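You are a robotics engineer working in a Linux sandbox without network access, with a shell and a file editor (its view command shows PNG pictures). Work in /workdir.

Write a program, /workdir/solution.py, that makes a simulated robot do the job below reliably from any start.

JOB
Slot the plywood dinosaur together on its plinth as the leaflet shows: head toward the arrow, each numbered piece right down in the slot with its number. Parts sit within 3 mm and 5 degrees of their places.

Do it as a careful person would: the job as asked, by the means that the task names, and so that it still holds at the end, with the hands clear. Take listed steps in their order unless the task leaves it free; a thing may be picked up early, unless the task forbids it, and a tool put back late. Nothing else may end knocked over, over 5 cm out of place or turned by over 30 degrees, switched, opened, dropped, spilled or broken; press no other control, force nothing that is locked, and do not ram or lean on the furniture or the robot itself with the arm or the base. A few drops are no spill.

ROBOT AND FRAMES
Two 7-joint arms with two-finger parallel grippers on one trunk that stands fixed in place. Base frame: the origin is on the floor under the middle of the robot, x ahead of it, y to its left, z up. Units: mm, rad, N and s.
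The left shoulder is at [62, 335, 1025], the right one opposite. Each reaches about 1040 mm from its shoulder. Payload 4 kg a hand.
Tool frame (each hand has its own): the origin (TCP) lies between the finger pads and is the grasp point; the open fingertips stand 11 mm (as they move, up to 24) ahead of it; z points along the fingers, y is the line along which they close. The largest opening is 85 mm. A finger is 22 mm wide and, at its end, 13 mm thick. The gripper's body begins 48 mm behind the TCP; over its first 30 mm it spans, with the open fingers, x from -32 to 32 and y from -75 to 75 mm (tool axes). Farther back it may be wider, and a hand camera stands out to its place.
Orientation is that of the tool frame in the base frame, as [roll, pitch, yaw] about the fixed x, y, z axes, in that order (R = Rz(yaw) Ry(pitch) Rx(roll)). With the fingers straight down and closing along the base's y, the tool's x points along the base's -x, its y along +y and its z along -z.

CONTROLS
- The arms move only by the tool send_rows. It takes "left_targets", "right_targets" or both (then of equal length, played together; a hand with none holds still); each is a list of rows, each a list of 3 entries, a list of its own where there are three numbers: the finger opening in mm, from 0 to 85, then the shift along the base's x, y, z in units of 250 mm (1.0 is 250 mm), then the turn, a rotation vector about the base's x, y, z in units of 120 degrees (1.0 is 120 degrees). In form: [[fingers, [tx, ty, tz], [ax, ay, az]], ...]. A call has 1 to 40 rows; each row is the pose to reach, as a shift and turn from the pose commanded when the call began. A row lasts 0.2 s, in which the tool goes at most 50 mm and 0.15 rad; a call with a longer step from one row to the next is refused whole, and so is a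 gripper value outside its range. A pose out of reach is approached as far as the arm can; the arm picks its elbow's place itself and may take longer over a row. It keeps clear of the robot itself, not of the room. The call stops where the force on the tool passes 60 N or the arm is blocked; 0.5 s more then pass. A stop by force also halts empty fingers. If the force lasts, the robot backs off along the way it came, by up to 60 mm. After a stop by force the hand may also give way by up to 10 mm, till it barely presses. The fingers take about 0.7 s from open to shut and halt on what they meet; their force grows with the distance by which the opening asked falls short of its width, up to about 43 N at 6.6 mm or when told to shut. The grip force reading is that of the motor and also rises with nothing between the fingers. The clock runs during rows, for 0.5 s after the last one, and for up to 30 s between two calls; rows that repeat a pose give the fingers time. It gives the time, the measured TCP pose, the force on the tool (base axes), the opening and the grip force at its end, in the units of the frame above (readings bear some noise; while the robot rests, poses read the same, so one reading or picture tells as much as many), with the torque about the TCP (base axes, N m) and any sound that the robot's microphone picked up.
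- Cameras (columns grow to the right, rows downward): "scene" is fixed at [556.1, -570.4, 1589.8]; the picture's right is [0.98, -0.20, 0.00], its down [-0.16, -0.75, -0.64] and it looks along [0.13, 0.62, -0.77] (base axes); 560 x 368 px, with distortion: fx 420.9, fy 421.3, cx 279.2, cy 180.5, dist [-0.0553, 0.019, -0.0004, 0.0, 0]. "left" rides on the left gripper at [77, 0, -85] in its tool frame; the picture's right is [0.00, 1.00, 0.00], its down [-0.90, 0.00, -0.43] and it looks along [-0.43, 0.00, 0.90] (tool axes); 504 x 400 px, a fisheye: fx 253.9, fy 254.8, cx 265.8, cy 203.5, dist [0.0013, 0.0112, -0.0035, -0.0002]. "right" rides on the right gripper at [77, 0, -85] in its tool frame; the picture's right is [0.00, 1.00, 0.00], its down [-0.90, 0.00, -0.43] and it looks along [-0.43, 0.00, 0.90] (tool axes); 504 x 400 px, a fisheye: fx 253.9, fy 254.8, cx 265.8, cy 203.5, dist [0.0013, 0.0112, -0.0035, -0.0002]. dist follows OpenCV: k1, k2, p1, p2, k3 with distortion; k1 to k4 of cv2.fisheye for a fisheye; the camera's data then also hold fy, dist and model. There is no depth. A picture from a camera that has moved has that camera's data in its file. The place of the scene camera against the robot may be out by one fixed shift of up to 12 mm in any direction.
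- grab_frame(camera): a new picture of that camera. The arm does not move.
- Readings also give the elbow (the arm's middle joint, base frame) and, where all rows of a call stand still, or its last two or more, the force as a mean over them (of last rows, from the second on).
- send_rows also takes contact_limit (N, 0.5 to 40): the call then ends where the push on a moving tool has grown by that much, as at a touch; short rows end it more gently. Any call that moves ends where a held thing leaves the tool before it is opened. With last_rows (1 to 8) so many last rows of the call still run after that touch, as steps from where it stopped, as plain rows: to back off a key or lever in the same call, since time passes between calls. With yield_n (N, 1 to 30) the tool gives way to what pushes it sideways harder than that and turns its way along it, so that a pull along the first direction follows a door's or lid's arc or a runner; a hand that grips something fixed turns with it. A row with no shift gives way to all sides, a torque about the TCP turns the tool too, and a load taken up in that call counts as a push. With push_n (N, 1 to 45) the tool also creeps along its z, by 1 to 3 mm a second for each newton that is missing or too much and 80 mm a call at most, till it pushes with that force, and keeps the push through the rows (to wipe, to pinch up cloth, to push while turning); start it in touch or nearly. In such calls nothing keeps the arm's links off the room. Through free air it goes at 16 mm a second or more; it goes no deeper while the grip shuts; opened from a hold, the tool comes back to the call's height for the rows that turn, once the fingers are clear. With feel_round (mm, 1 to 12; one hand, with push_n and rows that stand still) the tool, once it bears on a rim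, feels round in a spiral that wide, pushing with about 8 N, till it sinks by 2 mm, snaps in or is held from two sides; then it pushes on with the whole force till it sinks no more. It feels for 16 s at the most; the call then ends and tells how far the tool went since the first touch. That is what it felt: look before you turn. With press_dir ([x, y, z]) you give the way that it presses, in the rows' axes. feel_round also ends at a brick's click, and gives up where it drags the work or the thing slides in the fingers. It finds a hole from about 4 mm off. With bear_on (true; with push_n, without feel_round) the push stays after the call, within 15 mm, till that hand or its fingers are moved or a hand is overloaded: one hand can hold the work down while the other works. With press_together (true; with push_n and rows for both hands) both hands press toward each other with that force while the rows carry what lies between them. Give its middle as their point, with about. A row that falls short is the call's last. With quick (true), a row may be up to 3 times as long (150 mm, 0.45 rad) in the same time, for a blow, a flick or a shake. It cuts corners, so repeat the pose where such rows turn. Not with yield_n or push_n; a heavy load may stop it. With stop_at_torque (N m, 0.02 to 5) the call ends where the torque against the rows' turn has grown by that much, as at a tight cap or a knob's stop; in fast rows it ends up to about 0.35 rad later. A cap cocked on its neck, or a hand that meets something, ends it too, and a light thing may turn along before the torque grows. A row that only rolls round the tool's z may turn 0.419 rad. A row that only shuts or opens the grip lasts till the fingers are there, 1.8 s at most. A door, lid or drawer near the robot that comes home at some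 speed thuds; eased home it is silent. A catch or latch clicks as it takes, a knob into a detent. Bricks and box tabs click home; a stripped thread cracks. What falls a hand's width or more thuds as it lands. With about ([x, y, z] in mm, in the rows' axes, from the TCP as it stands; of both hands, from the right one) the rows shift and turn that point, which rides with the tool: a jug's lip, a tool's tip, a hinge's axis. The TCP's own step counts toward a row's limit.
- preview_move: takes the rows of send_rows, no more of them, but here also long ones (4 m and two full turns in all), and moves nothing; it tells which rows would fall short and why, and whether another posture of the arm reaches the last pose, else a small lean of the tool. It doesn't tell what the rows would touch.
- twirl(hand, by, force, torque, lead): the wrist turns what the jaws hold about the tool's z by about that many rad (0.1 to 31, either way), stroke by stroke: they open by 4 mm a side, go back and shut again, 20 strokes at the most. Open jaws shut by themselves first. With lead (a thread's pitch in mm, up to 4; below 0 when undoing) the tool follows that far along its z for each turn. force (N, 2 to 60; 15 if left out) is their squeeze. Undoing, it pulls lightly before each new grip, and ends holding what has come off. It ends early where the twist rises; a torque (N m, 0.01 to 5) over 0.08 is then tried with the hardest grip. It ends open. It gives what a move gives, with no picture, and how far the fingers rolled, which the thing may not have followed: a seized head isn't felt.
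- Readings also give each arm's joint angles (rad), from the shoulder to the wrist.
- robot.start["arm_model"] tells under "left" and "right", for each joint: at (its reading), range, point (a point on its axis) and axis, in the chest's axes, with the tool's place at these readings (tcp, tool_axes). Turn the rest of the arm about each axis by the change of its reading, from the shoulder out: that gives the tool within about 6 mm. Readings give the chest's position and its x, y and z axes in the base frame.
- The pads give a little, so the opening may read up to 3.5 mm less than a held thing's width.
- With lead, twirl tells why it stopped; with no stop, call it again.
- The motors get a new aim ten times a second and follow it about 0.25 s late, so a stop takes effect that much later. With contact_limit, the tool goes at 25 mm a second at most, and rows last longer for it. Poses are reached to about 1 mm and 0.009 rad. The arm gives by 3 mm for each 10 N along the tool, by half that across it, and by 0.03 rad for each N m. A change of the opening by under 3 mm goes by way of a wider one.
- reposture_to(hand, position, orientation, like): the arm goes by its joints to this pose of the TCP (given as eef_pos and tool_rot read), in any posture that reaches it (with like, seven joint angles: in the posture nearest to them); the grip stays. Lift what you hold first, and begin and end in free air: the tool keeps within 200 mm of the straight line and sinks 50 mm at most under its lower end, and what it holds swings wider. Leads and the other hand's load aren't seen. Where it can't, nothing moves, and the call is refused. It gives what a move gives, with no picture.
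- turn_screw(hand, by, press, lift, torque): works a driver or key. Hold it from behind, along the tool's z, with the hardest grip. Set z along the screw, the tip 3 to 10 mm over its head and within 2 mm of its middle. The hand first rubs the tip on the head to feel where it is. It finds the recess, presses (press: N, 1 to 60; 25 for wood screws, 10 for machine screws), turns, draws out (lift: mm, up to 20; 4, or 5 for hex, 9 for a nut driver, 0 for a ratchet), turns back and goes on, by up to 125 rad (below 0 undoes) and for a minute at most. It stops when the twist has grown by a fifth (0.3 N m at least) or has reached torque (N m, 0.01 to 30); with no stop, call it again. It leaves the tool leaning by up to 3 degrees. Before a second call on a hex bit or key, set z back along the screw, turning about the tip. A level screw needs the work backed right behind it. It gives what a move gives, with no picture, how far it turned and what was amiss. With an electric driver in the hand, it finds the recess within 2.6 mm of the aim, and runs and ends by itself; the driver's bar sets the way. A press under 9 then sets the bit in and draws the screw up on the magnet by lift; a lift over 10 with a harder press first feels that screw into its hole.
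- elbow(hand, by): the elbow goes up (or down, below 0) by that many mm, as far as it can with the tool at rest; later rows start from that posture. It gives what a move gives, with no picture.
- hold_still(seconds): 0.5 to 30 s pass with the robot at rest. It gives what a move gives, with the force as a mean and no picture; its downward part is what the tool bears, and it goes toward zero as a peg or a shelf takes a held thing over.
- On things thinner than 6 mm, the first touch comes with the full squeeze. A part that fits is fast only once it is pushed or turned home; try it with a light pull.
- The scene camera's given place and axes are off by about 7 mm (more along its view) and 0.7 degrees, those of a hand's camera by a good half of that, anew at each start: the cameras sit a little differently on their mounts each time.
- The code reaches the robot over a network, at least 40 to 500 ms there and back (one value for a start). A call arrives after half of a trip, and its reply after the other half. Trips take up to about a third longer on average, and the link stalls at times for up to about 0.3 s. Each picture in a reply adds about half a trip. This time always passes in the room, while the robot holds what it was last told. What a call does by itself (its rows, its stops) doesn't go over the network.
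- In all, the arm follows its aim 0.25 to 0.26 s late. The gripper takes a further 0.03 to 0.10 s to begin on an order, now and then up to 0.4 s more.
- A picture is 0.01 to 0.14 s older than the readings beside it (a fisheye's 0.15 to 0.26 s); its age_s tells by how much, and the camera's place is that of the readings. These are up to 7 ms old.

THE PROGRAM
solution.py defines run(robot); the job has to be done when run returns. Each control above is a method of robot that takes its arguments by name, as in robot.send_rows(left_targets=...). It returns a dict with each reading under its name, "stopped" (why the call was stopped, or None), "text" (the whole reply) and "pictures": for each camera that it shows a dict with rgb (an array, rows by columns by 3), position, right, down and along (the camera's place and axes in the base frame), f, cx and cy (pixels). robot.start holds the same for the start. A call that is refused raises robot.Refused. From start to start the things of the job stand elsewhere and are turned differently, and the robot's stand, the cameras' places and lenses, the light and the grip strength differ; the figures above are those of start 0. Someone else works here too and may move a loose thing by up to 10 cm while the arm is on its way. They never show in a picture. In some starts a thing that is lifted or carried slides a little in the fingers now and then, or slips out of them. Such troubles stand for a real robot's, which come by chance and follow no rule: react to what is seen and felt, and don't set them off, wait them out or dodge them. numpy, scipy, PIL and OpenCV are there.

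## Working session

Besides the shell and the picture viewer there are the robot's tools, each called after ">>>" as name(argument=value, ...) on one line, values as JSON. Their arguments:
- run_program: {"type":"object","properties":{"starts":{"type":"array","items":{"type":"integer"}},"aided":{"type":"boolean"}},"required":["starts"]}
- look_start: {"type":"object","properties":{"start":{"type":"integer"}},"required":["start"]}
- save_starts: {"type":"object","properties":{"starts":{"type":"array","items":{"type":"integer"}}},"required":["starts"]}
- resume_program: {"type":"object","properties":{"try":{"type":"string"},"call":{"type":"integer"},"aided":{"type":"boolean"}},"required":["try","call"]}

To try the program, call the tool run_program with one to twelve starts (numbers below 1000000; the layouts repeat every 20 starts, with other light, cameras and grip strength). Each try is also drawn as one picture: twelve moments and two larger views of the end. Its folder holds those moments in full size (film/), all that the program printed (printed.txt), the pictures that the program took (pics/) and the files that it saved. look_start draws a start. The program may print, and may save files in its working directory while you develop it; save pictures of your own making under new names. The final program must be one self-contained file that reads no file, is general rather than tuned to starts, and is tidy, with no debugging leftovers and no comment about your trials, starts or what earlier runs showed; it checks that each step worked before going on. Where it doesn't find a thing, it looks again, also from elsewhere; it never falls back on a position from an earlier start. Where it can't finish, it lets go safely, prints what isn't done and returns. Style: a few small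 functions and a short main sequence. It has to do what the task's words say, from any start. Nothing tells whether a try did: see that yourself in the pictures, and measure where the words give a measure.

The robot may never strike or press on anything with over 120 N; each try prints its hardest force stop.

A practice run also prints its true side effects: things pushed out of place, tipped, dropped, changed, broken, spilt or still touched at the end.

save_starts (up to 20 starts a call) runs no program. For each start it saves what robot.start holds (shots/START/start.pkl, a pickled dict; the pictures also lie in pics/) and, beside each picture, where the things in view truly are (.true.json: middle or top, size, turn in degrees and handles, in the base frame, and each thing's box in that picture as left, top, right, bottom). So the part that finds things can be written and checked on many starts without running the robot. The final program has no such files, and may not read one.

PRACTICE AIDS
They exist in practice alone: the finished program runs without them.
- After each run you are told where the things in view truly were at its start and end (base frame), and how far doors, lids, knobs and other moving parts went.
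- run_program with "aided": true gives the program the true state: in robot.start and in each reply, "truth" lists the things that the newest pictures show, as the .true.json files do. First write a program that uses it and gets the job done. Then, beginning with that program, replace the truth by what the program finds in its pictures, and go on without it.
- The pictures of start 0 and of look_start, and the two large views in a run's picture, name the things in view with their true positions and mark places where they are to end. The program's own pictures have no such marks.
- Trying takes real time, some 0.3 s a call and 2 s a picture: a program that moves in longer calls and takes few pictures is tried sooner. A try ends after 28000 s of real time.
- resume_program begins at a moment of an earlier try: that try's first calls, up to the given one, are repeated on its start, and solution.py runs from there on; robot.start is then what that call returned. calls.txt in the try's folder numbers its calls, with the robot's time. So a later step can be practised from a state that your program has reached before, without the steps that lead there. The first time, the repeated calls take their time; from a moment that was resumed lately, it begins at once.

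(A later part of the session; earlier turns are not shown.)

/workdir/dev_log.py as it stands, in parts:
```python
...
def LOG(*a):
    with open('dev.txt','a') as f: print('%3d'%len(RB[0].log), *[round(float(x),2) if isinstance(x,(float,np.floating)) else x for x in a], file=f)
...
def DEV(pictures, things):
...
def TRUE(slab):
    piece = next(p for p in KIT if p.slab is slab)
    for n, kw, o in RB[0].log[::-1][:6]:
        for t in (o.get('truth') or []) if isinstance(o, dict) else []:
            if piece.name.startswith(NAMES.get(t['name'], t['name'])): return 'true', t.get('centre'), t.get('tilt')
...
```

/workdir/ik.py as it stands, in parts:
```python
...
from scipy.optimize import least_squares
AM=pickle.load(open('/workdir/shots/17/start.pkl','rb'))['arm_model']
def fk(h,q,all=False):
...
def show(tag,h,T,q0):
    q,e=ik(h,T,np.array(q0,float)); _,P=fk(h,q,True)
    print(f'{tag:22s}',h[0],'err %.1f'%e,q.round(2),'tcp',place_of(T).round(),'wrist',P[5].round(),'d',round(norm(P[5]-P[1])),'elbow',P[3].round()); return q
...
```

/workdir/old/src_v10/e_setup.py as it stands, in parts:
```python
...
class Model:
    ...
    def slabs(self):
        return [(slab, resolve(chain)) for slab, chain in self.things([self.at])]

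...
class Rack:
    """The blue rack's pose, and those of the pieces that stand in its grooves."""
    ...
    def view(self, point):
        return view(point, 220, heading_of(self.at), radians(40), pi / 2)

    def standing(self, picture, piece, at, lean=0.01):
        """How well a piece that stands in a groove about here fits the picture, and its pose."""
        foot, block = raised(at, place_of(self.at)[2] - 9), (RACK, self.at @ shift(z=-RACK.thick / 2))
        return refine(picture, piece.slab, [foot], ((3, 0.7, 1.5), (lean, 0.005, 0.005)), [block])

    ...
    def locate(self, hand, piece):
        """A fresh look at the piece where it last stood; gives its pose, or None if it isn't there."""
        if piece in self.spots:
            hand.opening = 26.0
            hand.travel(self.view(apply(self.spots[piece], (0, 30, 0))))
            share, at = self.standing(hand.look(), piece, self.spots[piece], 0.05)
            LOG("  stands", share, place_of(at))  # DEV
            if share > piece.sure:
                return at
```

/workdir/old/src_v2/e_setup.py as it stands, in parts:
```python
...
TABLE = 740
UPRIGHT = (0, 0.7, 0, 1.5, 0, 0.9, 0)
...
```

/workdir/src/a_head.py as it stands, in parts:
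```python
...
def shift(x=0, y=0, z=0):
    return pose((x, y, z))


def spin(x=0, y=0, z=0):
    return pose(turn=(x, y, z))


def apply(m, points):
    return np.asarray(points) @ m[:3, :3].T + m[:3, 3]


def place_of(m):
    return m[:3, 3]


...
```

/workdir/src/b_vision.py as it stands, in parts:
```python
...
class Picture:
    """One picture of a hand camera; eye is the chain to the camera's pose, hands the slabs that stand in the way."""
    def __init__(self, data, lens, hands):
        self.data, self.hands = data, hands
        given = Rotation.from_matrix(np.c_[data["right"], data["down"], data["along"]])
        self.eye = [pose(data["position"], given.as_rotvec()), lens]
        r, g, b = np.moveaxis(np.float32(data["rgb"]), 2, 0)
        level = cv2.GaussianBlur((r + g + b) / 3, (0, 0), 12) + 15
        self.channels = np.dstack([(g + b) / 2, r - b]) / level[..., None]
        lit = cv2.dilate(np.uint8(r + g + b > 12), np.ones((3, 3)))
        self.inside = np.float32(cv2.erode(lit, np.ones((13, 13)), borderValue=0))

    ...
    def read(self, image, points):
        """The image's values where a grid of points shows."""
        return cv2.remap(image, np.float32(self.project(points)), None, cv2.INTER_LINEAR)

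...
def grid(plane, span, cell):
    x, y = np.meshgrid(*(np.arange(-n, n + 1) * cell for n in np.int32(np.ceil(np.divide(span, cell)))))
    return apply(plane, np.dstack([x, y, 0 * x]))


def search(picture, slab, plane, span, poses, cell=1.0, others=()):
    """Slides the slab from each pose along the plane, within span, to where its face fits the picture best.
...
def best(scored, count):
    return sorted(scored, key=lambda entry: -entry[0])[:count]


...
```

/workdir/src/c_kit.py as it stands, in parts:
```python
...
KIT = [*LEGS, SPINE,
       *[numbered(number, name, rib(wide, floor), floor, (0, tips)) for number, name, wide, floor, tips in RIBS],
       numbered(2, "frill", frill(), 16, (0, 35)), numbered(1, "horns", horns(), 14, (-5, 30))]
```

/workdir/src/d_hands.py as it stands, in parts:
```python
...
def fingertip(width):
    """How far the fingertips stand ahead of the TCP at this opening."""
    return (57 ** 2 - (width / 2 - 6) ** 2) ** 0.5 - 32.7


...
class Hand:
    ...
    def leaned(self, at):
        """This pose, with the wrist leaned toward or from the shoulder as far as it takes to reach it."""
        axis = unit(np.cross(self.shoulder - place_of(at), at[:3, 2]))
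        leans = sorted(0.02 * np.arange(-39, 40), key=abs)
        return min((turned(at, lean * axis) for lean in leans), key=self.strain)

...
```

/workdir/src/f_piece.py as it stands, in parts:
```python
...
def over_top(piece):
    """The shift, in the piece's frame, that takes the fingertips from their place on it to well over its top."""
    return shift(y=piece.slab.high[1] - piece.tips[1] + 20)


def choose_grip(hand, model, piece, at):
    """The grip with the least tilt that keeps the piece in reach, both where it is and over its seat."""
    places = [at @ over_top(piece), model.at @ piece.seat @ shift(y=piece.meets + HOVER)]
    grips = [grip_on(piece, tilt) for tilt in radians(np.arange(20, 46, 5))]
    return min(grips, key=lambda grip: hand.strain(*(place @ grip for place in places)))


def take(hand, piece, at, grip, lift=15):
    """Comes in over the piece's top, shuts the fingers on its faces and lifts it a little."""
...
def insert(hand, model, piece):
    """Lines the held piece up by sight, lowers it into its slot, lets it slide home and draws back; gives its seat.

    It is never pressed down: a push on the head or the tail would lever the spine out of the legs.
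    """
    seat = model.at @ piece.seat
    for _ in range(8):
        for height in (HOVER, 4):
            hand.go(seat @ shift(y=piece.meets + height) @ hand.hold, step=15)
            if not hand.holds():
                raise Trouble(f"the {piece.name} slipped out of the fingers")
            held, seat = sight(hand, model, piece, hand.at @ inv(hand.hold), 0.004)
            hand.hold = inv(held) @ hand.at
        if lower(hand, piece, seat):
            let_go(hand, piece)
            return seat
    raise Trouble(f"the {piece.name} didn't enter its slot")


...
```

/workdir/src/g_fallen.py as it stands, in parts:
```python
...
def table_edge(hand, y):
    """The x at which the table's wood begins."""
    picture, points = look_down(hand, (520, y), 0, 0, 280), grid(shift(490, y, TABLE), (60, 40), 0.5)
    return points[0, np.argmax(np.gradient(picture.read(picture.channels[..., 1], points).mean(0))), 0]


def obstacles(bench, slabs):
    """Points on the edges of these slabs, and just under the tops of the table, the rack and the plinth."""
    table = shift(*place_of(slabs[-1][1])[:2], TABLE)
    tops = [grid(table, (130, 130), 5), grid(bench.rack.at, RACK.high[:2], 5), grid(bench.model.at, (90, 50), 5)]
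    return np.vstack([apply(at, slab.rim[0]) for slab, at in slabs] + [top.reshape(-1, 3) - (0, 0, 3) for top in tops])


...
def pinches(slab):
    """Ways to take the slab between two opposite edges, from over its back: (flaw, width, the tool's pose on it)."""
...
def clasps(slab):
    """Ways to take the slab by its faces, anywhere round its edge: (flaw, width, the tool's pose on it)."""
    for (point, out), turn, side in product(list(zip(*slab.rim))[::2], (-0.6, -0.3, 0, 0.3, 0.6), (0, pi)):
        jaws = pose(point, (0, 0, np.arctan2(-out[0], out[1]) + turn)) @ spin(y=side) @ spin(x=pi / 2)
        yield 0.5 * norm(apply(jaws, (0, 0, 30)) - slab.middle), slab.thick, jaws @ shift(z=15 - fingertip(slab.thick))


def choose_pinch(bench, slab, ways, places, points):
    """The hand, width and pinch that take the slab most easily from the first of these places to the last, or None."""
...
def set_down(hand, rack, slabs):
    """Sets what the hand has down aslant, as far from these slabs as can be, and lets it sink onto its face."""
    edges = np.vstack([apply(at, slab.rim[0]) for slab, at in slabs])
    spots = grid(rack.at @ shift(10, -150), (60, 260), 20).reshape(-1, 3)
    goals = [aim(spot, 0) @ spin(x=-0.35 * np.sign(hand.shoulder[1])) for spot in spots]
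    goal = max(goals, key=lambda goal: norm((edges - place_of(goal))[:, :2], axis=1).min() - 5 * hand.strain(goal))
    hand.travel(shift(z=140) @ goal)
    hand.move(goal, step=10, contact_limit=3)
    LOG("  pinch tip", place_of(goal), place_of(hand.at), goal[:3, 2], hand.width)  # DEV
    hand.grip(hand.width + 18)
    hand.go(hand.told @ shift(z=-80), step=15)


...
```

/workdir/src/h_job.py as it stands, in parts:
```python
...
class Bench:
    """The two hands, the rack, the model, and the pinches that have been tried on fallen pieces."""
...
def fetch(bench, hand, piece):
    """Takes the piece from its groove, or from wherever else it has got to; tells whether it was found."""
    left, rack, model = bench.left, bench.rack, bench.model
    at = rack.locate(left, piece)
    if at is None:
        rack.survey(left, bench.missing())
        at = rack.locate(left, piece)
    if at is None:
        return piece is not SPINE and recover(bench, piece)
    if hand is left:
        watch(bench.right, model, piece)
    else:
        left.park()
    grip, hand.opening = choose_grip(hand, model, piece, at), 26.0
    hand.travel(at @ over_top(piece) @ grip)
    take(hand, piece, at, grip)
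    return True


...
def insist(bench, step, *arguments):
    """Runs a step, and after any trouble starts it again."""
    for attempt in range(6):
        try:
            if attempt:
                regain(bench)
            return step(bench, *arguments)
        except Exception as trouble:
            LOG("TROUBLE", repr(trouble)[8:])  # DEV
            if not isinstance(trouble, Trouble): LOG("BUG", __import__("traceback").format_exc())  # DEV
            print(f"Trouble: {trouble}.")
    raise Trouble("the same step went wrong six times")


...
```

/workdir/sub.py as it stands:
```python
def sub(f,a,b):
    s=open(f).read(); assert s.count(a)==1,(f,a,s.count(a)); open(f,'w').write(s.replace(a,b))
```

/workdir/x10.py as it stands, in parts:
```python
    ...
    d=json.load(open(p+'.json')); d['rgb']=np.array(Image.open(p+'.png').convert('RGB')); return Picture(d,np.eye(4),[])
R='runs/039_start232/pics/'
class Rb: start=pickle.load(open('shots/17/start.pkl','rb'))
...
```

```bash
cd /workdir && python - <<'E'
from sub import sub
f='src/e_setup.py'
sub(f,'''    def standing(self, picture, piece, at, lean=0.01):''','''    def standing(self, picture, piece, at):''')
sub(f,'(lean, 0.005, 0.005)','(0.015, 0.005, 0.005)')
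sub(f,'''        """A fresh look at the piece where it last stood; gives its pose, or None if it isn't there."""
        if piece in self.spots:
            hand.opening = 26.0
            hand.travel(self.view(apply(self.spots[piece], (0, 30, 0))))
            share, at = self.standing(hand.look(), piece, self.spots[piece], 0.05)
            LOG("  stands", share, place_of(at))  # DEV
''','''        """A fresh look at the piece where it last stood, or now leans; gives its pose, or None if it isn't there."""
        if piece in self.spots:
            spot, hand.opening = self.spots[piece], 26.0
            hand.travel(self.view(apply(spot, (0, 30, 0))))
            picture, leans = hand.look(), [spin(x=radians(angle)) for angle in (-11, 0, 11)]
            guesses = [spot, *[at for _, at in search(picture, piece.slab, spot, (25, 1), leans)]]
            share, at = best([self.standing(picture, piece, at) for at in guesses], 1)[0]
            LOG("  stands", share, place_of(at), at[2, 2], TRUE(piece.slab))  # DEV
''')
f='src/h_job.py'
sub(f,'''    grip, hand.opening = choose_grip(hand, model, piece, at), 26.0
    hand.travel(at @ over_top(piece) @ grip)
    take(hand, piece, at, grip)
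    return True
''','''    lean = np.arcsin(at[2, 2])
    upright, hand.opening = at @ spin(x=lean), max(26.0, 14 + 2 * abs(lean) * piece.slab.high[1])
    grip = choose_grip(hand, model, piece, upright)
    hand.travel(upright @ over_top(piece) @ grip)
    take(hand, piece, upright, grip)
    return True
''')
sub(f,'range(6)','range(8)'); sub(f,'six times','eight times')
f='src/g_fallen.py'
sub(f,'''grid(shift(490, y, TABLE), (60, 40), 0.5)
    return points[0, np.argmax(np.gradient(picture.read(picture.channels[..., 1], points).mean(0))), 0]''',
'''grid(shift(490, y, TABLE), (60, 130), 0.5)
    return points[0, np.argmax(np.gradient(np.median(picture.read(picture.channels[..., 1], points), 0))), 0]''')
sub(f,'edges = np.vstack([apply(at, slab.rim[0]) for slab, at in slabs])\n    spots','edges = np.vstack([apply(at, [*slab.rim[0], slab.middle]) for slab, at in slabs])\n    spots')
sub(f,'''        yield 0.5 * norm(apply(jaws, (0, 0, 30)) - slab.middle), slab.thick, jaws @ shift(z=15 - fingertip(slab.thick))''',
'''        for lean in (0, -0.2, 0.2):
            flaw = 0.5 * norm(apply(jaws, (0, 0, 30)) - slab.middle) + 150 * abs(lean)
            yield flaw, slab.thick, jaws @ shift(z=8) @ spin(x=lean) @ shift(z=7 - fingertip(slab.thick))''')
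E
cat > x11.py <<'E'
from ik import *
import json, lib, time
lib.LOG=LOG=lambda *a:print(*a)
lib.TRUE=lambda s:None
def load(p):
    d=json.load(open(p[:-4]+'.json')); d['rgb']=np.array(Image.open(p).convert('RGB')); return Picture(d,np.eye(4),[])
# table edge
for run in ('041_start64','041_start63','041_start61','041_start72','039_start235','039_start232'):
    for f in sorted(glob.glob(f'runs/{run}/pics/*_left.json')):
        d=json.load(open(f))
        if abs(d['position'][0]-520)<4 and abs(d['position'][1]-180)<4 and d['along'][0]<-.2:
            p=load(f[:-5]+'.png'); lib.look_down=lambda *a:p
            pts=grid(shift(490,180,TABLE),(60,40),.5)
            print(run,f[-14:],table_edge(None,180),'old',pts[0,np.argmax(np.gradient(p.read(p.channels[...,1],pts).mean(0))),0])
class Rb: start=pickle.load(open('shots/17/start.pkl','rb'))
b=Bench(Rb); b.rack.at=shift(671,225,755); b.model.at=shift(622,-61,758)@spin(z=radians(-136))
xy=[(755,229),(755,112),(643,225),(587,109),(699,347),(699,111),(587,347),(587,255),(699,257),(587,183),(755,343),(700,196)]
for p,(x,y) in zip(KIT,xy): b.rack.spots[p]=shift(x,y,746)@spin(z=-pi/2)@spin(x=pi/2)
piece=KIT[0]
others=b.model.slabs()+[(p.slab,b.rack.spots[p]) for p in KIT[1:]]
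for s in (1,-1):
    found=shift(763.5,199.6,798)@spin(y=radians(11))@spin(z=-pi/2)@spin(x=pi/2)@spin(z=s*radians(31))@shift(*-piece.slab.middle)
    print(found[2,:3]); at=found if found[2,2]<0 else found@spin(y=pi)
    points=obstacles(b,[*others[1:],(piece.slab,at)]); b.pinches=[]; t=time.time()
    c=choose_pinch(b,piece.slab,[*pinches(piece.slab),*clasps(piece.slab)],[at],points); print(time.time()-t)
    if c:
        h,w,p=c
        for z in (0,-80): show('z%d'%z,h.name,h.leaned(at@p@shift(z=z)) if z else at@p,UPRIGHT)
# leaning in the groove
class H:
    def travel(s,g): pass
    def look(s): return s.p
for run,k,spot in (('041_start60',0,(755,179)),('041_start72',1,(755,117)),('041_start62',0,(755,229)),('041_start61',1,(755,-33))):
    n=0
    for f in sorted(glob.glob(f'runs/{run}/pics/*_left.json'),key=lambda f:int(f.split('/')[-1].split('_')[0])):
        d=json.load(open(f))
        if norm(np.subtract(d['position'],(615,spot[1],945)))<5 and n<4:
            n+=1; h=H(); h.p=load(f[:-5]+'.png'); r=Rack(); r.at=shift(671,0,755)@shift(y=spot[1]+(-4,108)[k]); r.spots[KIT[k]]=shift(*spot,746)@spin(z=-pi/2)@spin(x=pi/2)
            t=time.time(); print(run,f[-14:],end=' '); r.locate(h,KIT[k])
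print(time.time()-t)
E
python x11.py
```

```text
041_start64 /309_left.json 510.0 old 510.0
041_start64 /379_left.json 509.5 old 510.5
041_start64 /701_left.json 510.0 old 510.5
041_start64 /776_left.json 509.0 old 484.5
041_start63 1023_left.json 507.0 old 506.5
041_start63 1254_left.json 507.0 old 506.5
041_start63 1396_left.json 506.5 old 506.5
041_start63 1550_left.json 507.0 old 506.5
041_start63 /304_left.json 506.5 old 506.5
041_start63 /606_left.json 506.5 old 506.5
041_start63 /684_left.json 506.5 old 506.5
041_start63 /841_left.json 506.5 old 506.5
041_start61 /304_left.json 510.0 old 509.0
041_start61 /371_left.json 509.5 old 509.5
041_start72 /359_left.json 505.0 old 505.0
039_start235 /549_left.json 507.5 old 507.5
039_start232 /314_left.json 507.5 old 507.5
039_start232 /420_left.json 507.0 old 507.5
039_start232 /533_left.json 507.5 old 507.5
039_start232 /644_left.json 507.5 old 507.0
039_start232 /755_left.json 507.0 old 507.5
[0.51 0.84 0.19]
  pinch left 6.0 [ 0.01 -0.23 -0.97] [ 0.29 -0.94  0.2 ] [13.65 75.82  0.75] 0
1.178076982498169
z0                     l err 0.0 [-0.02  1.22 -0.28  0.49  0.03  1.42  1.45] tcp [768. 233. 839.] wrist [ 764.  305. 1139.] d 714 elbow [ 454.  345. 1173.]
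z-80                   l err 0.0 [-0.06  1.09 -0.29  0.52  0.03  1.46  1.45] tcp [767. 252. 916.] wrist [ 744.  325. 1216.] d 711 elbow [ 432.  358. 1221.]
[-0.51  0.84  0.19]
  pinch left 6.0 [ 0.03 -0.41 -0.91] [-0.81 -0.55  0.2 ] [21.34 52.19  0.75] 0
1.129021406173706
z0                     l err 0.0 [-0.12  1.22 -0.4   0.56 -0.05  1.35  1.48] tcp [767. 222. 835.] wrist [ 759.  349. 1117.] d 706 elbow [ 451.  383. 1170.]
z-80                   l err 0.0 [-0.15  1.15 -0.38  0.49 -0.08  1.48  1.49] tcp [765. 255. 908.] wrist [ 751.  381. 1190.] d 713 elbow [ 437.  394. 1200.]
041_start60 /154_left.json   stands 0.5835688435917963 [751.01 181.81 746.01] 0.01151611313225862 None
041_start60 /186_left.json   stands 0.6531991174803721 [752.43 185.39 745.98] -0.1746901794454953 None
041_start60 /210_left.json   stands 0.6531778556783371 [752.09 185.04 745.98] -0.17513096795817154 None
041_start60 /436_left.json   stands 0.6502121090556362 [752.21 184.99 745.95] -0.17628992928886045 None
041_start72 /412_left.json   stands 0.756561555841472 [754.86 118.62 748.39] 0.016994291316488254 None
041_start72 /441_left.json   stands 0.8522000386146829 [753.59 112.15 749.29] 0.19964142300981427 None
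041_start62 /224_left.json   stands 0.5532799851874598 [757.93 230.74 745.54] -0.011303415428943461 None
041_start62 /255_left.json   stands 0.134533027908555 [754.59 245.96 745.75] -0.2047979664117466 None
041_start62 /279_left.json   stands 0.15811559165605402 [755.14 221.94 745.96] 0.1919610678096288 None
041_start62 /309_left.json   stands 0.1326952555373443 [754.2  222.14 745.99] 0.19256511823123684 None
041_start61 /422_left.json   stands 0.39674168103010743 [755.65 -36.49 748.  ] 0.05046728641322441 None
041_start61 /449_left.json   stands 0.1239058713824299 [756.26 -34.99 746.06] -0.21515722595793366 None
041_start61 /473_left.json   stands 0.11856571182124014 [756.68 -51.4  746.25] -0.21616819125713338 None
041_start61 /682_left.json   stands 0.10365867865748885 [756.38 -49.38 746.28] -0.2045841839536598 None
0.09093642234802246
```

```bash
cd /workdir && ls && cat build.sh mkdrop.sh rec.sh && wc -l src/*
```

```text
base.py
build.sh
cal0.py
cal17R.npy
case205.pkl
dev_drop.py
dev_giveup.py
dev_hang.py
dev_level.py
dev_log.py
dev_resume.py
dev_slip.py
dev_text.py
e1.py
e2.py
e3.py
e4.py
e5.py
f232.pkl
fits.py
ik.py
j1.py
lg.py
lib.py
mkdrop.sh
moved.py
mv.py
off.py
old
pics
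pics.py
rec.sh
runs
shape0.py
shape1.py
shape2.py
shape3.py
shape4.py
shape5.py
sheet.py
shots
showposes.pkl
solution.py
src
start0
sub.py
t1.py
t2.py
t3.py
t4.py
t5.py
t6.py
tab.py
v
views.pkl
x1.py
x10.py
x11.py
x2.py
x3.py
x4.py
x5.py
x6.py
x7.py
x8.py
x9.py
#!/bin/bash
# build.sh final | dev [extra files]
if [ "$1" = final ]; then cat src/*.py | grep -v '# DEV$' | python -c "import sys;print(sys.stdin.read().rstrip())" > solution.py
else shift; cat src/*.py dev_log.py "$@" > solution.py; fi
python -m pyflakes solution.py 2>/dev/null; python -c "import ast;ast.parse(open('solution.py').read())"; wc -l solution.py
./build.sh dev dev_slip.py
sed -i 's/for attempt in range(6):/for attempt in range(5):/; s/^            print(f"Trouble: {trouble}.")$//' solution.py
for d in "$@"; do echo == $d; sed -n '/DROP/,$p' runs/$d/dev.txt | grep -E "DROP|FOUND|check|pinch|lies|TROUBLE .{6}|BUG|FAILED|! left |! right " | grep -v "TROUBLE dropped" | sed 's/hand out of reach, approached as far as the arm can//' | cut -c1-150 | awk '!/!/ || !seen[$3 $9 $10 $11]++'; done
   83 src/a_head.py
  229 src/b_vision.py
   98 src/c_kit.py
  136 src/d_hands.py
  177 src/e_setup.py
  161 src/f_piece.py
  227 src/g_fallen.py
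  138 src/h_job.py
 1249 total
```

```bash
cd /workdir && cat src/a_head.py src/b_vision.py src/c_kit.py
```

```text
"""Slots the plywood dinosaur together on its plinth.

Lengths are in mm and poses are 4 x 4 matrices. A piece's own frame has its origin in the middle of its
lower edge, x across and y up; the model's lies on the plinth's top, with x toward the tail and z up.
"""
from contextlib import suppress
from functools import reduce
from itertools import product

import cv2
import numpy as np
from numpy import pi, radians
from numpy.linalg import inv, norm
from scipy.fft import fft2, ifft2, next_fast_len
from scipy.spatial.transform import Rotation


# ---------------------------------------------------------------- poses

def pose(xyz=(0, 0, 0), turn=(0, 0, 0)):
    m = np.eye(4)
    m[:3, :3], m[:3, 3] = cv2.Rodrigues(np.array(turn, float))[0], xyz
    return m


def shift(x=0, y=0, z=0):
    return pose((x, y, z))


def spin(x=0, y=0, z=0):
    return pose(turn=(x, y, z))


def apply(m, points):
    return np.asarray(points) @ m[:3, :3].T + m[:3, 3]


def place_of(m):
    return m[:3, 3]


def turn_of(m):
    return Rotation.from_matrix(m[:3, :3]).as_rotvec()


def heading_of(m):
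    return np.arctan2(m[1, 0], m[0, 0])


def distance(a, b):
    return norm(place_of(a) - place_of(b))


def raised(at, height):
    return shift(z=height - place_of(at)[2]) @ at


def turned(at, turn):
    return shift(*place_of(at)) @ spin(*turn) @ shift(*-place_of(at)) @ at


def between(a, b, part):
    return shift(*part * (place_of(b) - place_of(a))) @ turned(a, part * turn_of(b @ inv(a)))


def unit(v):
    return v / (norm(v, axis=-1, keepdims=True) + 1e-9)


class Play:
    """An unknown shift and turn, of about so many mm along and rad about each axis; fit() finds it."""

    def __init__(self, mm, rad):
        self.spread = np.r_[np.broadcast_to(mm, 3), np.broadcast_to(rad, 3)]
        self.x = np.zeros(6)


def resolve(chain):
    """The pose at the end of a chain of poses and Plays."""
    links = [pose(*np.split(link.x * link.spread, 2)) if isinstance(link, Play) else link for link in chain]
    return reduce(np.matmul, links, np.eye(4))


# ---------------------------------------------------------------- seeing

class Slab:
    """An outline in the x-y plane (anticlockwise), drawn out along z; marks are dark patches on its top."""

    def __init__(self, outline, thick=6.0, marks=()):
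        self.outline, self.thick = np.array(outline, float), thick
        self.rim = self.samples([self.outline], 2.0)
        self.marks = self.samples([np.array(mark, float)[::-1] for mark in marks], 1.0)
        self.low = np.append(self.outline.min(0), -thick / 2)
        self.high = np.append(self.outline.max(0), thick / 2)
        self.middle = (self.low + self.high) / 2
        moments = cv2.moments(np.float32(self.outline))
        self.balance = moments["m01"] / moments["m00"]
        solid = np.zeros((2 * (self.high - self.low)[1::-1] + 2).astype(int), np.uint8)
        cv2.fillPoly(solid, [np.int32(16 * (self.outline - self.low[:2]))], 1, shift=3)
        self.solid = cv2.erode(solid, np.ones((3, 3)), borderValue=0) > 0

    @staticmethod
    def samples(loops, step):
        """Points along the loops, and the outward normal at each."""
        rows = []
        for loop in loops:
            for a, b in zip(loop, np.roll(loop, -1, 0)):
                n = int(norm(b - a) / step + 0.3)
                dx, dy = unit(b - a)
                rows += [[*(a + (b - a) * (k + 1) / (n + 1)), 0, dy, -dx, 0] for k in range(n)]
        return np.hsplit(np.reshape(rows, (-1, 6)), 2)

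    def hides(self, eye, points):
        """Which points lie behind this slab as seen from the eye (all in its own frame)."""
        ray = points - eye + 1e-9
        a, b = (self.low - eye) / ray, (self.high - eye) / ray
        enter = np.maximum(np.minimum(a, b).max(-1), 0)
        leave = np.minimum(np.maximum(a, b).min(-1), 1 - 1 / norm(ray, axis=-1))
        hidden = enter < leave
        along = np.linspace(enter[hidden], leave[hidden], 10)[..., None]
        cells = (2 * (eye + along * ray[hidden] - self.low) + 0.5).astype(int)
        hidden[hidden] = self.solid[cells[..., 1], cells[..., 0]].any(0)
        return hidden

    def facing(self, at, eye):
        """How squarely the eye sees the front (1) or the back (-1)."""
        return unit(eye - apply(at, self.middle)) @ at[:3, 2]

    def cast(self, at, eye, side):
        """The edges of one face as the eye casts them on the x-y plane: points, outward normals, and the scale."""
        points, normals = (np.vstack(both) for both in zip(self.rim, self.marks))
        rays = apply(at, points + [(0, 0, side * self.thick / 2)]) - eye
        scale = -eye[2] / rays[:, 2:]
        across = np.cross(np.cross([0, 0, side], normals) @ at[:3, :3].T, -rays)
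        return (eye + scale * rays)[:, :2], unit(across[:, :2]), scale.mean()

    def edges(self, eye, thinnest):
        """The edges that face the eye: points, ways across them toward the darker side, and channels.

        The cut walls are burnt dark (channel 0); a face with no wall in sight ends where the wood's colour does (1).
        """
        near = np.array([0, 0, np.sign(eye[2])])
        points, normals = self.rim
        far = norm(eye - points, axis=1)
        wall = self.thick * ((eye - points) * normals).sum(1) > thinnest * far ** 2
        face = ~wall & (abs(eye[2]) > self.thick / 2 + 0.15 * far)
        sets = [(points[wall], normals[wall], side, -side, 0) for side in (near, -near)]
        sets += [(points[face], normals[face], near, normals[face], 1), (*self.marks, near, self.marks[1], 0)]
        rows = np.vstack([np.c_[p + side * self.thick / 2, np.cross([0, 0, 1], n), way + 0 * p, [channel] * len(p)]
                          for p, n, side, way, channel in sets])
        points, tangents, ways, channels = np.hsplit(rows, [3, 6, 9])
        across = unit(np.cross(tangents, points - eye))
        return points, across * np.sign((across * ways).sum(1))[:, None], channels[:, 0].astype(int)


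class Picture:
    """One picture of a hand camera; eye is the chain to the camera's pose, hands the slabs that stand in the way."""

    def __init__(self, data, lens, hands):
        self.data, self.hands = data, hands
        given = Rotation.from_matrix(np.c_[data["right"], data["down"], data["along"]])
        self.eye = [pose(data["position"], given.as_rotvec()), lens]
        r, g, b = np.moveaxis(np.float32(data["rgb"]), 2, 0)
        level = cv2.GaussianBlur((r + g + b) / 3, (0, 0), 12) + 15
        self.channels = np.dstack([(g + b) / 2, r - b]) / level[..., None]
        lit = cv2.dilate(np.uint8(r + g + b > 12), np.ones((3, 3)))
        self.inside = np.float32(cv2.erode(lit, np.ones((13, 13)), borderValue=0))

    def place(self):
        return place_of(resolve(self.eye))

    def project(self, points):
        x, y, z = np.moveaxis(apply(inv(resolve(self.eye)), points), -1, 0)
        r = np.hypot(x, y) + 1e-9
        angle, data = np.arctan2(r, z), self.data
        scale = angle * np.polyval([*data["dist"][::-1], 1], angle ** 2) / r
        return np.stack([data["f"] * x * scale + data["cx"], data["fy"] * y * scale + data["cy"]], -1)

    def read(self, image, points):
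        """The image's values where a grid of points shows."""
        return cv2.remap(image, np.float32(self.project(points)), None, cv2.INTER_LINEAR)

    def shows(self, points, slabs=()):
        """Which points lie in the picture, and not behind a hand or one of these (slab, pose)."""
        eye = self.place()
        seen = self.read(self.inside, np.array(points, ndmin=3)).reshape(points.shape[:-1]) > 0.5
        for slab, at in [*slabs, *self.hands]:
            seen &= ~slab.hides(apply(inv(at), eye), apply(inv(at), points))
        return seen

    def match(self, slab, at, others, reach):
        """Looks for the slab's edges within reach (pixels) of where they should be.

        Gives their points, how they move in the picture (pixels per mm), by how much they miss, and weights.
        """
        points, across, channels = slab.edges(apply(inv(at), self.place()), 1.5 / self.data["f"])
        points, across = apply(at, points), across @ at[:3, :3].T
        seen = self.shows(points, [(slab, at)])
        seen &= self.shows(points + 0.8 * across, others) & self.shows(points - 0.8 * across, others)
        points, across, channels, rows = points[seen], across[seen], channels[seen], np.arange(seen.sum())
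        if not seen.any():
            return points, across, np.zeros(0), np.zeros(0)
        scale = norm(self.project(points + across) - self.project(points), axis=1)[:, None]
        steps = np.arange(-reach - 1.5, reach + 1.6, 0.5)
        lines = points[:, None] + steps[:, None] * (across / scale)[:, None]
        profile = self.read(self.channels, lines)[rows, :, channels]
        fall, steps = profile[:, :-4] - profile[:, 4:], steps[3:-3]
        peak = (fall[:, 1:-1] >= fall[:, :-2]) & (fall[:, 1:-1] > fall[:, 2:])
        best = np.argmax(peak * np.minimum(fall[:, 1:-1], 0.3) / (1 + (steps / reach) ** 2), 1)
        a, b, c = (fall[rows, best + k] for k in range(3))
        miss = steps[best] + np.clip(0.25 * (a - c) / np.minimum(a - 2 * b + c, -1e-6), -0.25, 0.25)
        return points, across * scale, miss, peak[rows, best] * np.clip((b - 0.05) / 0.12, 0, 1)


def leverage(chain, plays, points, pulls):
    """How many pixels the edge points move for each number of each Play."""
    slopes = np.zeros((len(points), len(plays), 6))
    for k, link in enumerate(chain):
        if isinstance(link, Play):
            at = resolve(chain[:k + 1])
            turning = np.cross(points - place_of(at), pulls)
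            slopes[:, plays.index(link)] = np.c_[pulls @ at[:3, :3], turning @ at[:3, :3]] * link.spread
    return slopes.reshape(len(points), 6 * len(plays))


def fit(pictures, things, reaches=(5, 3, 2, 1.5), others=()):
    """Sets the Plays in the chains of the things (slab, chain) and cameras so that the edges fit the pictures.

    Gives for each thing the share of its edges that were found in place.
    """
    chains = [chain for _, chain in things] + [picture.eye for picture in pictures]
    plays = list({id(link): link for chain in chains for link in chain if isinstance(link, Play)}.values())
    for reach in reaches:
        slabs, rows = [(slab, resolve(chain)) for slab, chain in things], []
        for picture in pictures:
            for k, (_, chain) in enumerate(things):
                points, pulls, miss, weight = picture.match(*slabs[k], [*slabs[:k], *slabs[k + 1:], *others], reach)
                slopes = leverage(chain, plays, points, pulls) - leverage(picture.eye, plays, points, pulls)
                rows.append((slopes, miss, weight, np.full(len(miss), k)))
        slopes, miss, weight, owner = map(np.concatenate, zip(*rows))
        x, step = np.concatenate([play.x for play in plays]), np.zeros(6 * len(plays))
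        for width in (reach, 0.5 * reach, 0.3 * reach, 0.3 * reach):
            trusted = slopes.T * weight / (1 + ((miss - slopes @ step) / width) ** 2)
            step = np.linalg.solve(trusted @ slopes + np.eye(len(x)), trusted @ miss - x)
        for play, value in zip(plays, (x + step).reshape(-1, 6)):
            play.x = value
    found = weight * (abs(miss - slopes @ step) < 0.8)
    return np.bincount(owner, found, len(things)) / (np.bincount(owner, minlength=len(things)) + 10)


def grid(plane, span, cell):
    x, y = np.meshgrid(*(np.arange(-n, n + 1) * cell for n in np.int32(np.ceil(np.divide(span, cell)))))
    return apply(plane, np.dstack([x, y, 0 * x]))


def search(picture, slab, plane, span, poses, cell=1.0, others=()):
    """Slides the slab from each pose along the plane, within span, to where its face fits the picture best.

    The poses are given in the plane's frame. Gives (score, pose) for each one whose face is turned to the camera.
    """
    eye, casts = apply(inv(plane), picture.place()), []
    for at in poses:
        facing = slab.facing(at, eye)
        if abs(facing) > 0.3:
            casts.append((at, *slab.cast(at, eye, np.sign(facing))))
    radius = int(max([abs(edge).max() for _, edge, _, _ in casts], default=0) / cell + 2)
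    points = grid(plane, np.add(span, radius * cell), cell)
    seen = cv2.erode(np.uint8(picture.shows(points, others)), np.ones((3, 3)))
    woodiness = picture.read(picture.channels @ np.float32([1, 0.7]), points)
    down, right = np.gradient(cv2.GaussianBlur(woodiness, (0, 0), 1))
    slopes = seen * (right + 1j * down) / (np.hypot(right, down) + 0.02)
    spectrum = fft2(slopes, [next_fast_len(size) for size in slopes.shape])
    steps, found = np.array(slopes.shape[::-1]) // 2 - radius, []
    for at, edge, normals, scale in casts:
        template = np.zeros_like(spectrum)
        np.add.at(template, tuple(np.int32(np.rint(edge / cell) + radius).T[::-1]), normals @ [-1, -1j] / len(edge))
        scores = ifft2(spectrum * fft2(template).conj()).real
        _, score, _, where = cv2.minMaxLoc(scores[:2 * steps[1] + 1, :2 * steps[0] + 1])
        found.append((score, plane @ shift(*(where - steps) * cell / scale) @ at))
    return found


def headings(first, last):
    return [spin(z=radians(angle)) for angle in range(first, last + 1, 3)]


def best(scored, count):
    return sorted(scored, key=lambda entry: -entry[0])[:count]


def refine(picture, slab, guesses, play, others=()):
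    """Fits the slab from each guessed pose with this play (mm, rad); gives the best share and its pose."""
    chains = [[at, Play(*play)] for at in guesses]
    return best([(fit([picture], [(slab, chain)], others=others)[0], resolve(chain)) for chain in chains], 1)[0]


def settle(pictures, slab, at, others):
    """Fits the slab from this pose, free to move every way; gives the share (none if seen edge-on) and its pose."""
    chain = [at @ shift(*slab.middle), Play(5, 0.1), shift(*-slab.middle)]
    share, at = fit(pictures, [(slab, chain)], (6, 4, 4, 3, 2, 1.5), others)[0], resolve(chain)
    return share * (np.mean([abs(slab.facing(at, picture.place())) for picture in pictures]) > 0.3), at


def follow(picture, slab, expected, others=()):
    """The share and the pose of a slab that may have slid and turned in its own plane."""
    guesses = [at for _, at in best(search(picture, slab, expected, (35, 35), headings(-45, 45)), 3)]
    play = (2, 2, 0), (0, 0, 0.02)
    unmoved, moved = (refine(picture, slab, poses, play, others) for poses in ([expected], guesses))
    LOG("   guess", unmoved[0], moved[0], place_of(inv(expected) @ moved[1]))  # DEV
    return moved if moved[0] > unmoved[0] + 0.15 else unmoved


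# ---------------------------------------------------------------- the kit, as cut

def notch(x, floor, left, right):
    """A slot's outline, walked from its left lip to its right one; the lips stand at these heights."""
    lean = 4 * np.sign(floor - left)
    return [(x - 4.7, left), (x - 3.2, left + lean), (x - 3.2, floor),
            (x + 3.2, floor), (x + 3.2, right + lean), (x + 4.7, right)]


def mirrored(half):
    return [*half, *[(-x, y) for x, y in half[::-1] if x]]


def oval(wide, high, end):
    """A slightly squared ellipse, from (wide, 0) up to where x is end."""
    angles = np.linspace(0, np.arccos((end / wide) ** 1.1), 9)
    return list(zip(wide * np.cos(angles) ** (1 / 1.1), high * np.sin(angles) ** (1 / 1.1)))


def rib(wide, floor):
    arch = oval(wide - 11, floor - 15, 4.7)[::-1] if floor > 20 else [(4.7, 0)]
    return mirrored(notch(0, floor, 0, arch[0][1])[3:5] + arch + oval(wide, floor + 14.4, 8) + [(8, floor + 28)])


def legs(foot, wide):
    toe = [(-12, 44), (-6, 26), (-10, 15.5), (-10, 12), (-6, 12), (-6, 1.5), (-4.5, 0),
           (4.5, 0), (6, 1.5), (6, 12), (11, 12), (11, 16), (7, 24)]
    hip = [(wide, 48), (wide, 66), (wide - 8, 73), (wide - 8, 87)]
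    return mirrored([(0, 48)] + [(foot + x, y) for x, y in toe] + hip + notch(0, 70, 87, 87)[:2:-1])


def frill():
    edge = [(20, 0), (37.7, 16.1), (43, 22.9), (38.9, 30.4), (41.3, 38.4), (34.8, 43.8),
            (34, 52.3), (26, 55), (22.4, 62.6), (13.8, 62.3), (8, 67.7), (0, 65)]
    return mirrored(notch(0, 16, 0, 0)[3:] + edge)


def horns():
    return mirrored(notch(0, 14, 0, 0)[3:] + [(15, 0), (15, 30), (21, 44), (23, 66), (14, 48), (6, 34), (0, 34)])


def spine():
    def slots(*numbers):
        return [point for number in numbers for point in notch(*SLOTS[number])[::-1]]

    head = [(-131, 35), (-140.3, 50.3), (-143.3, 30.9), (-153.3, 20.8), (-155.5, 9.3), (-146.3, 14.7), (-129.5, 13.2),
            (-146.9, 7), (-129, 3), (-103, 3), (-91, 7), (-79, 0)]
    under = notch(-63, 18, 0, 0) + notch(63, 18, 0, 0) + [(78, 0), (89, 3), (155, 3), (157, 7)]
    return head + under + slots(9, 8) + [(63, 43)] + slots(7, 6, 5, 4, 3) + [(-63, 42)] + slots(2, 1)


def plinth():
    corners = [(73, 30), (-73, 30), (-73, -30), (73, -30)]
    outline = [(x + 22 * np.cos(a), y + 22 * np.sin(a))
               for k, (x, y) in enumerate(corners) for a in radians(90 * k + np.arange(0, 91, 30))]
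    mortises = [np.add([(-4.3, -7.3), (4.3, -7.3), (4.3, 7.3), (-4.3, 7.3)], middle)
                for middle in [(-63, -22), (-63, 22), (63, -30), (63, 30)]]
    return Slab(outline, 18, mortises + [[(-90, 0), (-61, -8), (-70, 0), (-61, 8)]])


class Piece:
    """A piece with its seat in the model and the fingertips' place on it.

    On its way down it can first touch its support at the height meets over the seat; from guided on the slots lead it.
    It counts as seen in a groove when the share sure of its edges fits.
    """

    def __init__(self, name, outline, seat, tips, meets, guided, sure=0.35):
        self.name, self.slab, self.seat = name, Slab(outline), seat
        self.tips, self.meets, self.guided, self.sure = tips, meets, guided, sure


def crosswise(x, z):
    return shift(x, 0, z) @ spin(z=pi / 2) @ spin(x=pi / 2)


def numbered(number, name, outline, floor, tips):
    x, spine_floor, *lips = SLOTS[number]
    meets, guided = max(lips) - spine_floor + (floor if floor < 20 else 15.5), min(lips) - spine_floor - 3
    return Piece(f"{name} ({number})", outline, crosswise(x, 40 + spine_floor - floor), tips, meets, guided, 0.5)


SLOTS = {1: (-109, 29, 40.5, 41.4), 2: (-87, 26, 39.5, 39.5), 3: (-42, 34, 45.8, 47.5), 4: (-21, 37, 49.3, 49.8),
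         5: (0, 39, 51.5, 51.8), 6: (21, 38, 50.6, 50.3), 7: (42, 35, 48.5, 46.9), 8: (87, 23, 37.4, 34.6),
         9: (109, 16, 30.5, 27)}
RIBS = [(3, "shoulder rib", 30, 32.3, 42), (4, "chest rib", 38, 42.3, 52), (5, "belly rib", 45, 49, 58),
        (6, "flank rib", 34, 37.2, 46), (7, "loin rib", 26, 27.3, 37), (8, "large tail bone", 20, 18.15, 31),
        (9, "small tail bone", 15, 14, 28)]
PLINTH = plinth()
RACK = Slab([(-100, -175), (100, -175), (100, 175), (-100, 175)], 15)
LEGS = [Piece("fore legs", legs(22, 31), crosswise(-63, -12), (0, 60), 12, 6),
        Piece("hind legs", legs(30, 40), crosswise(63, -12), (0, 60), 12, 6)]
SPINE = Piece("spine", spine(), shift(z=40) @ spin(x=pi / 2), (0, 25), 35, 12)
KIT = [*LEGS, SPINE,
       *[numbered(number, name, rib(wide, floor), floor, (0, tips)) for number, name, wide, floor, tips in RIBS],
       numbered(2, "frill", frill(), 16, (0, 35)), numbered(1, "horns", horns(), 14, (-5, 30))]
```

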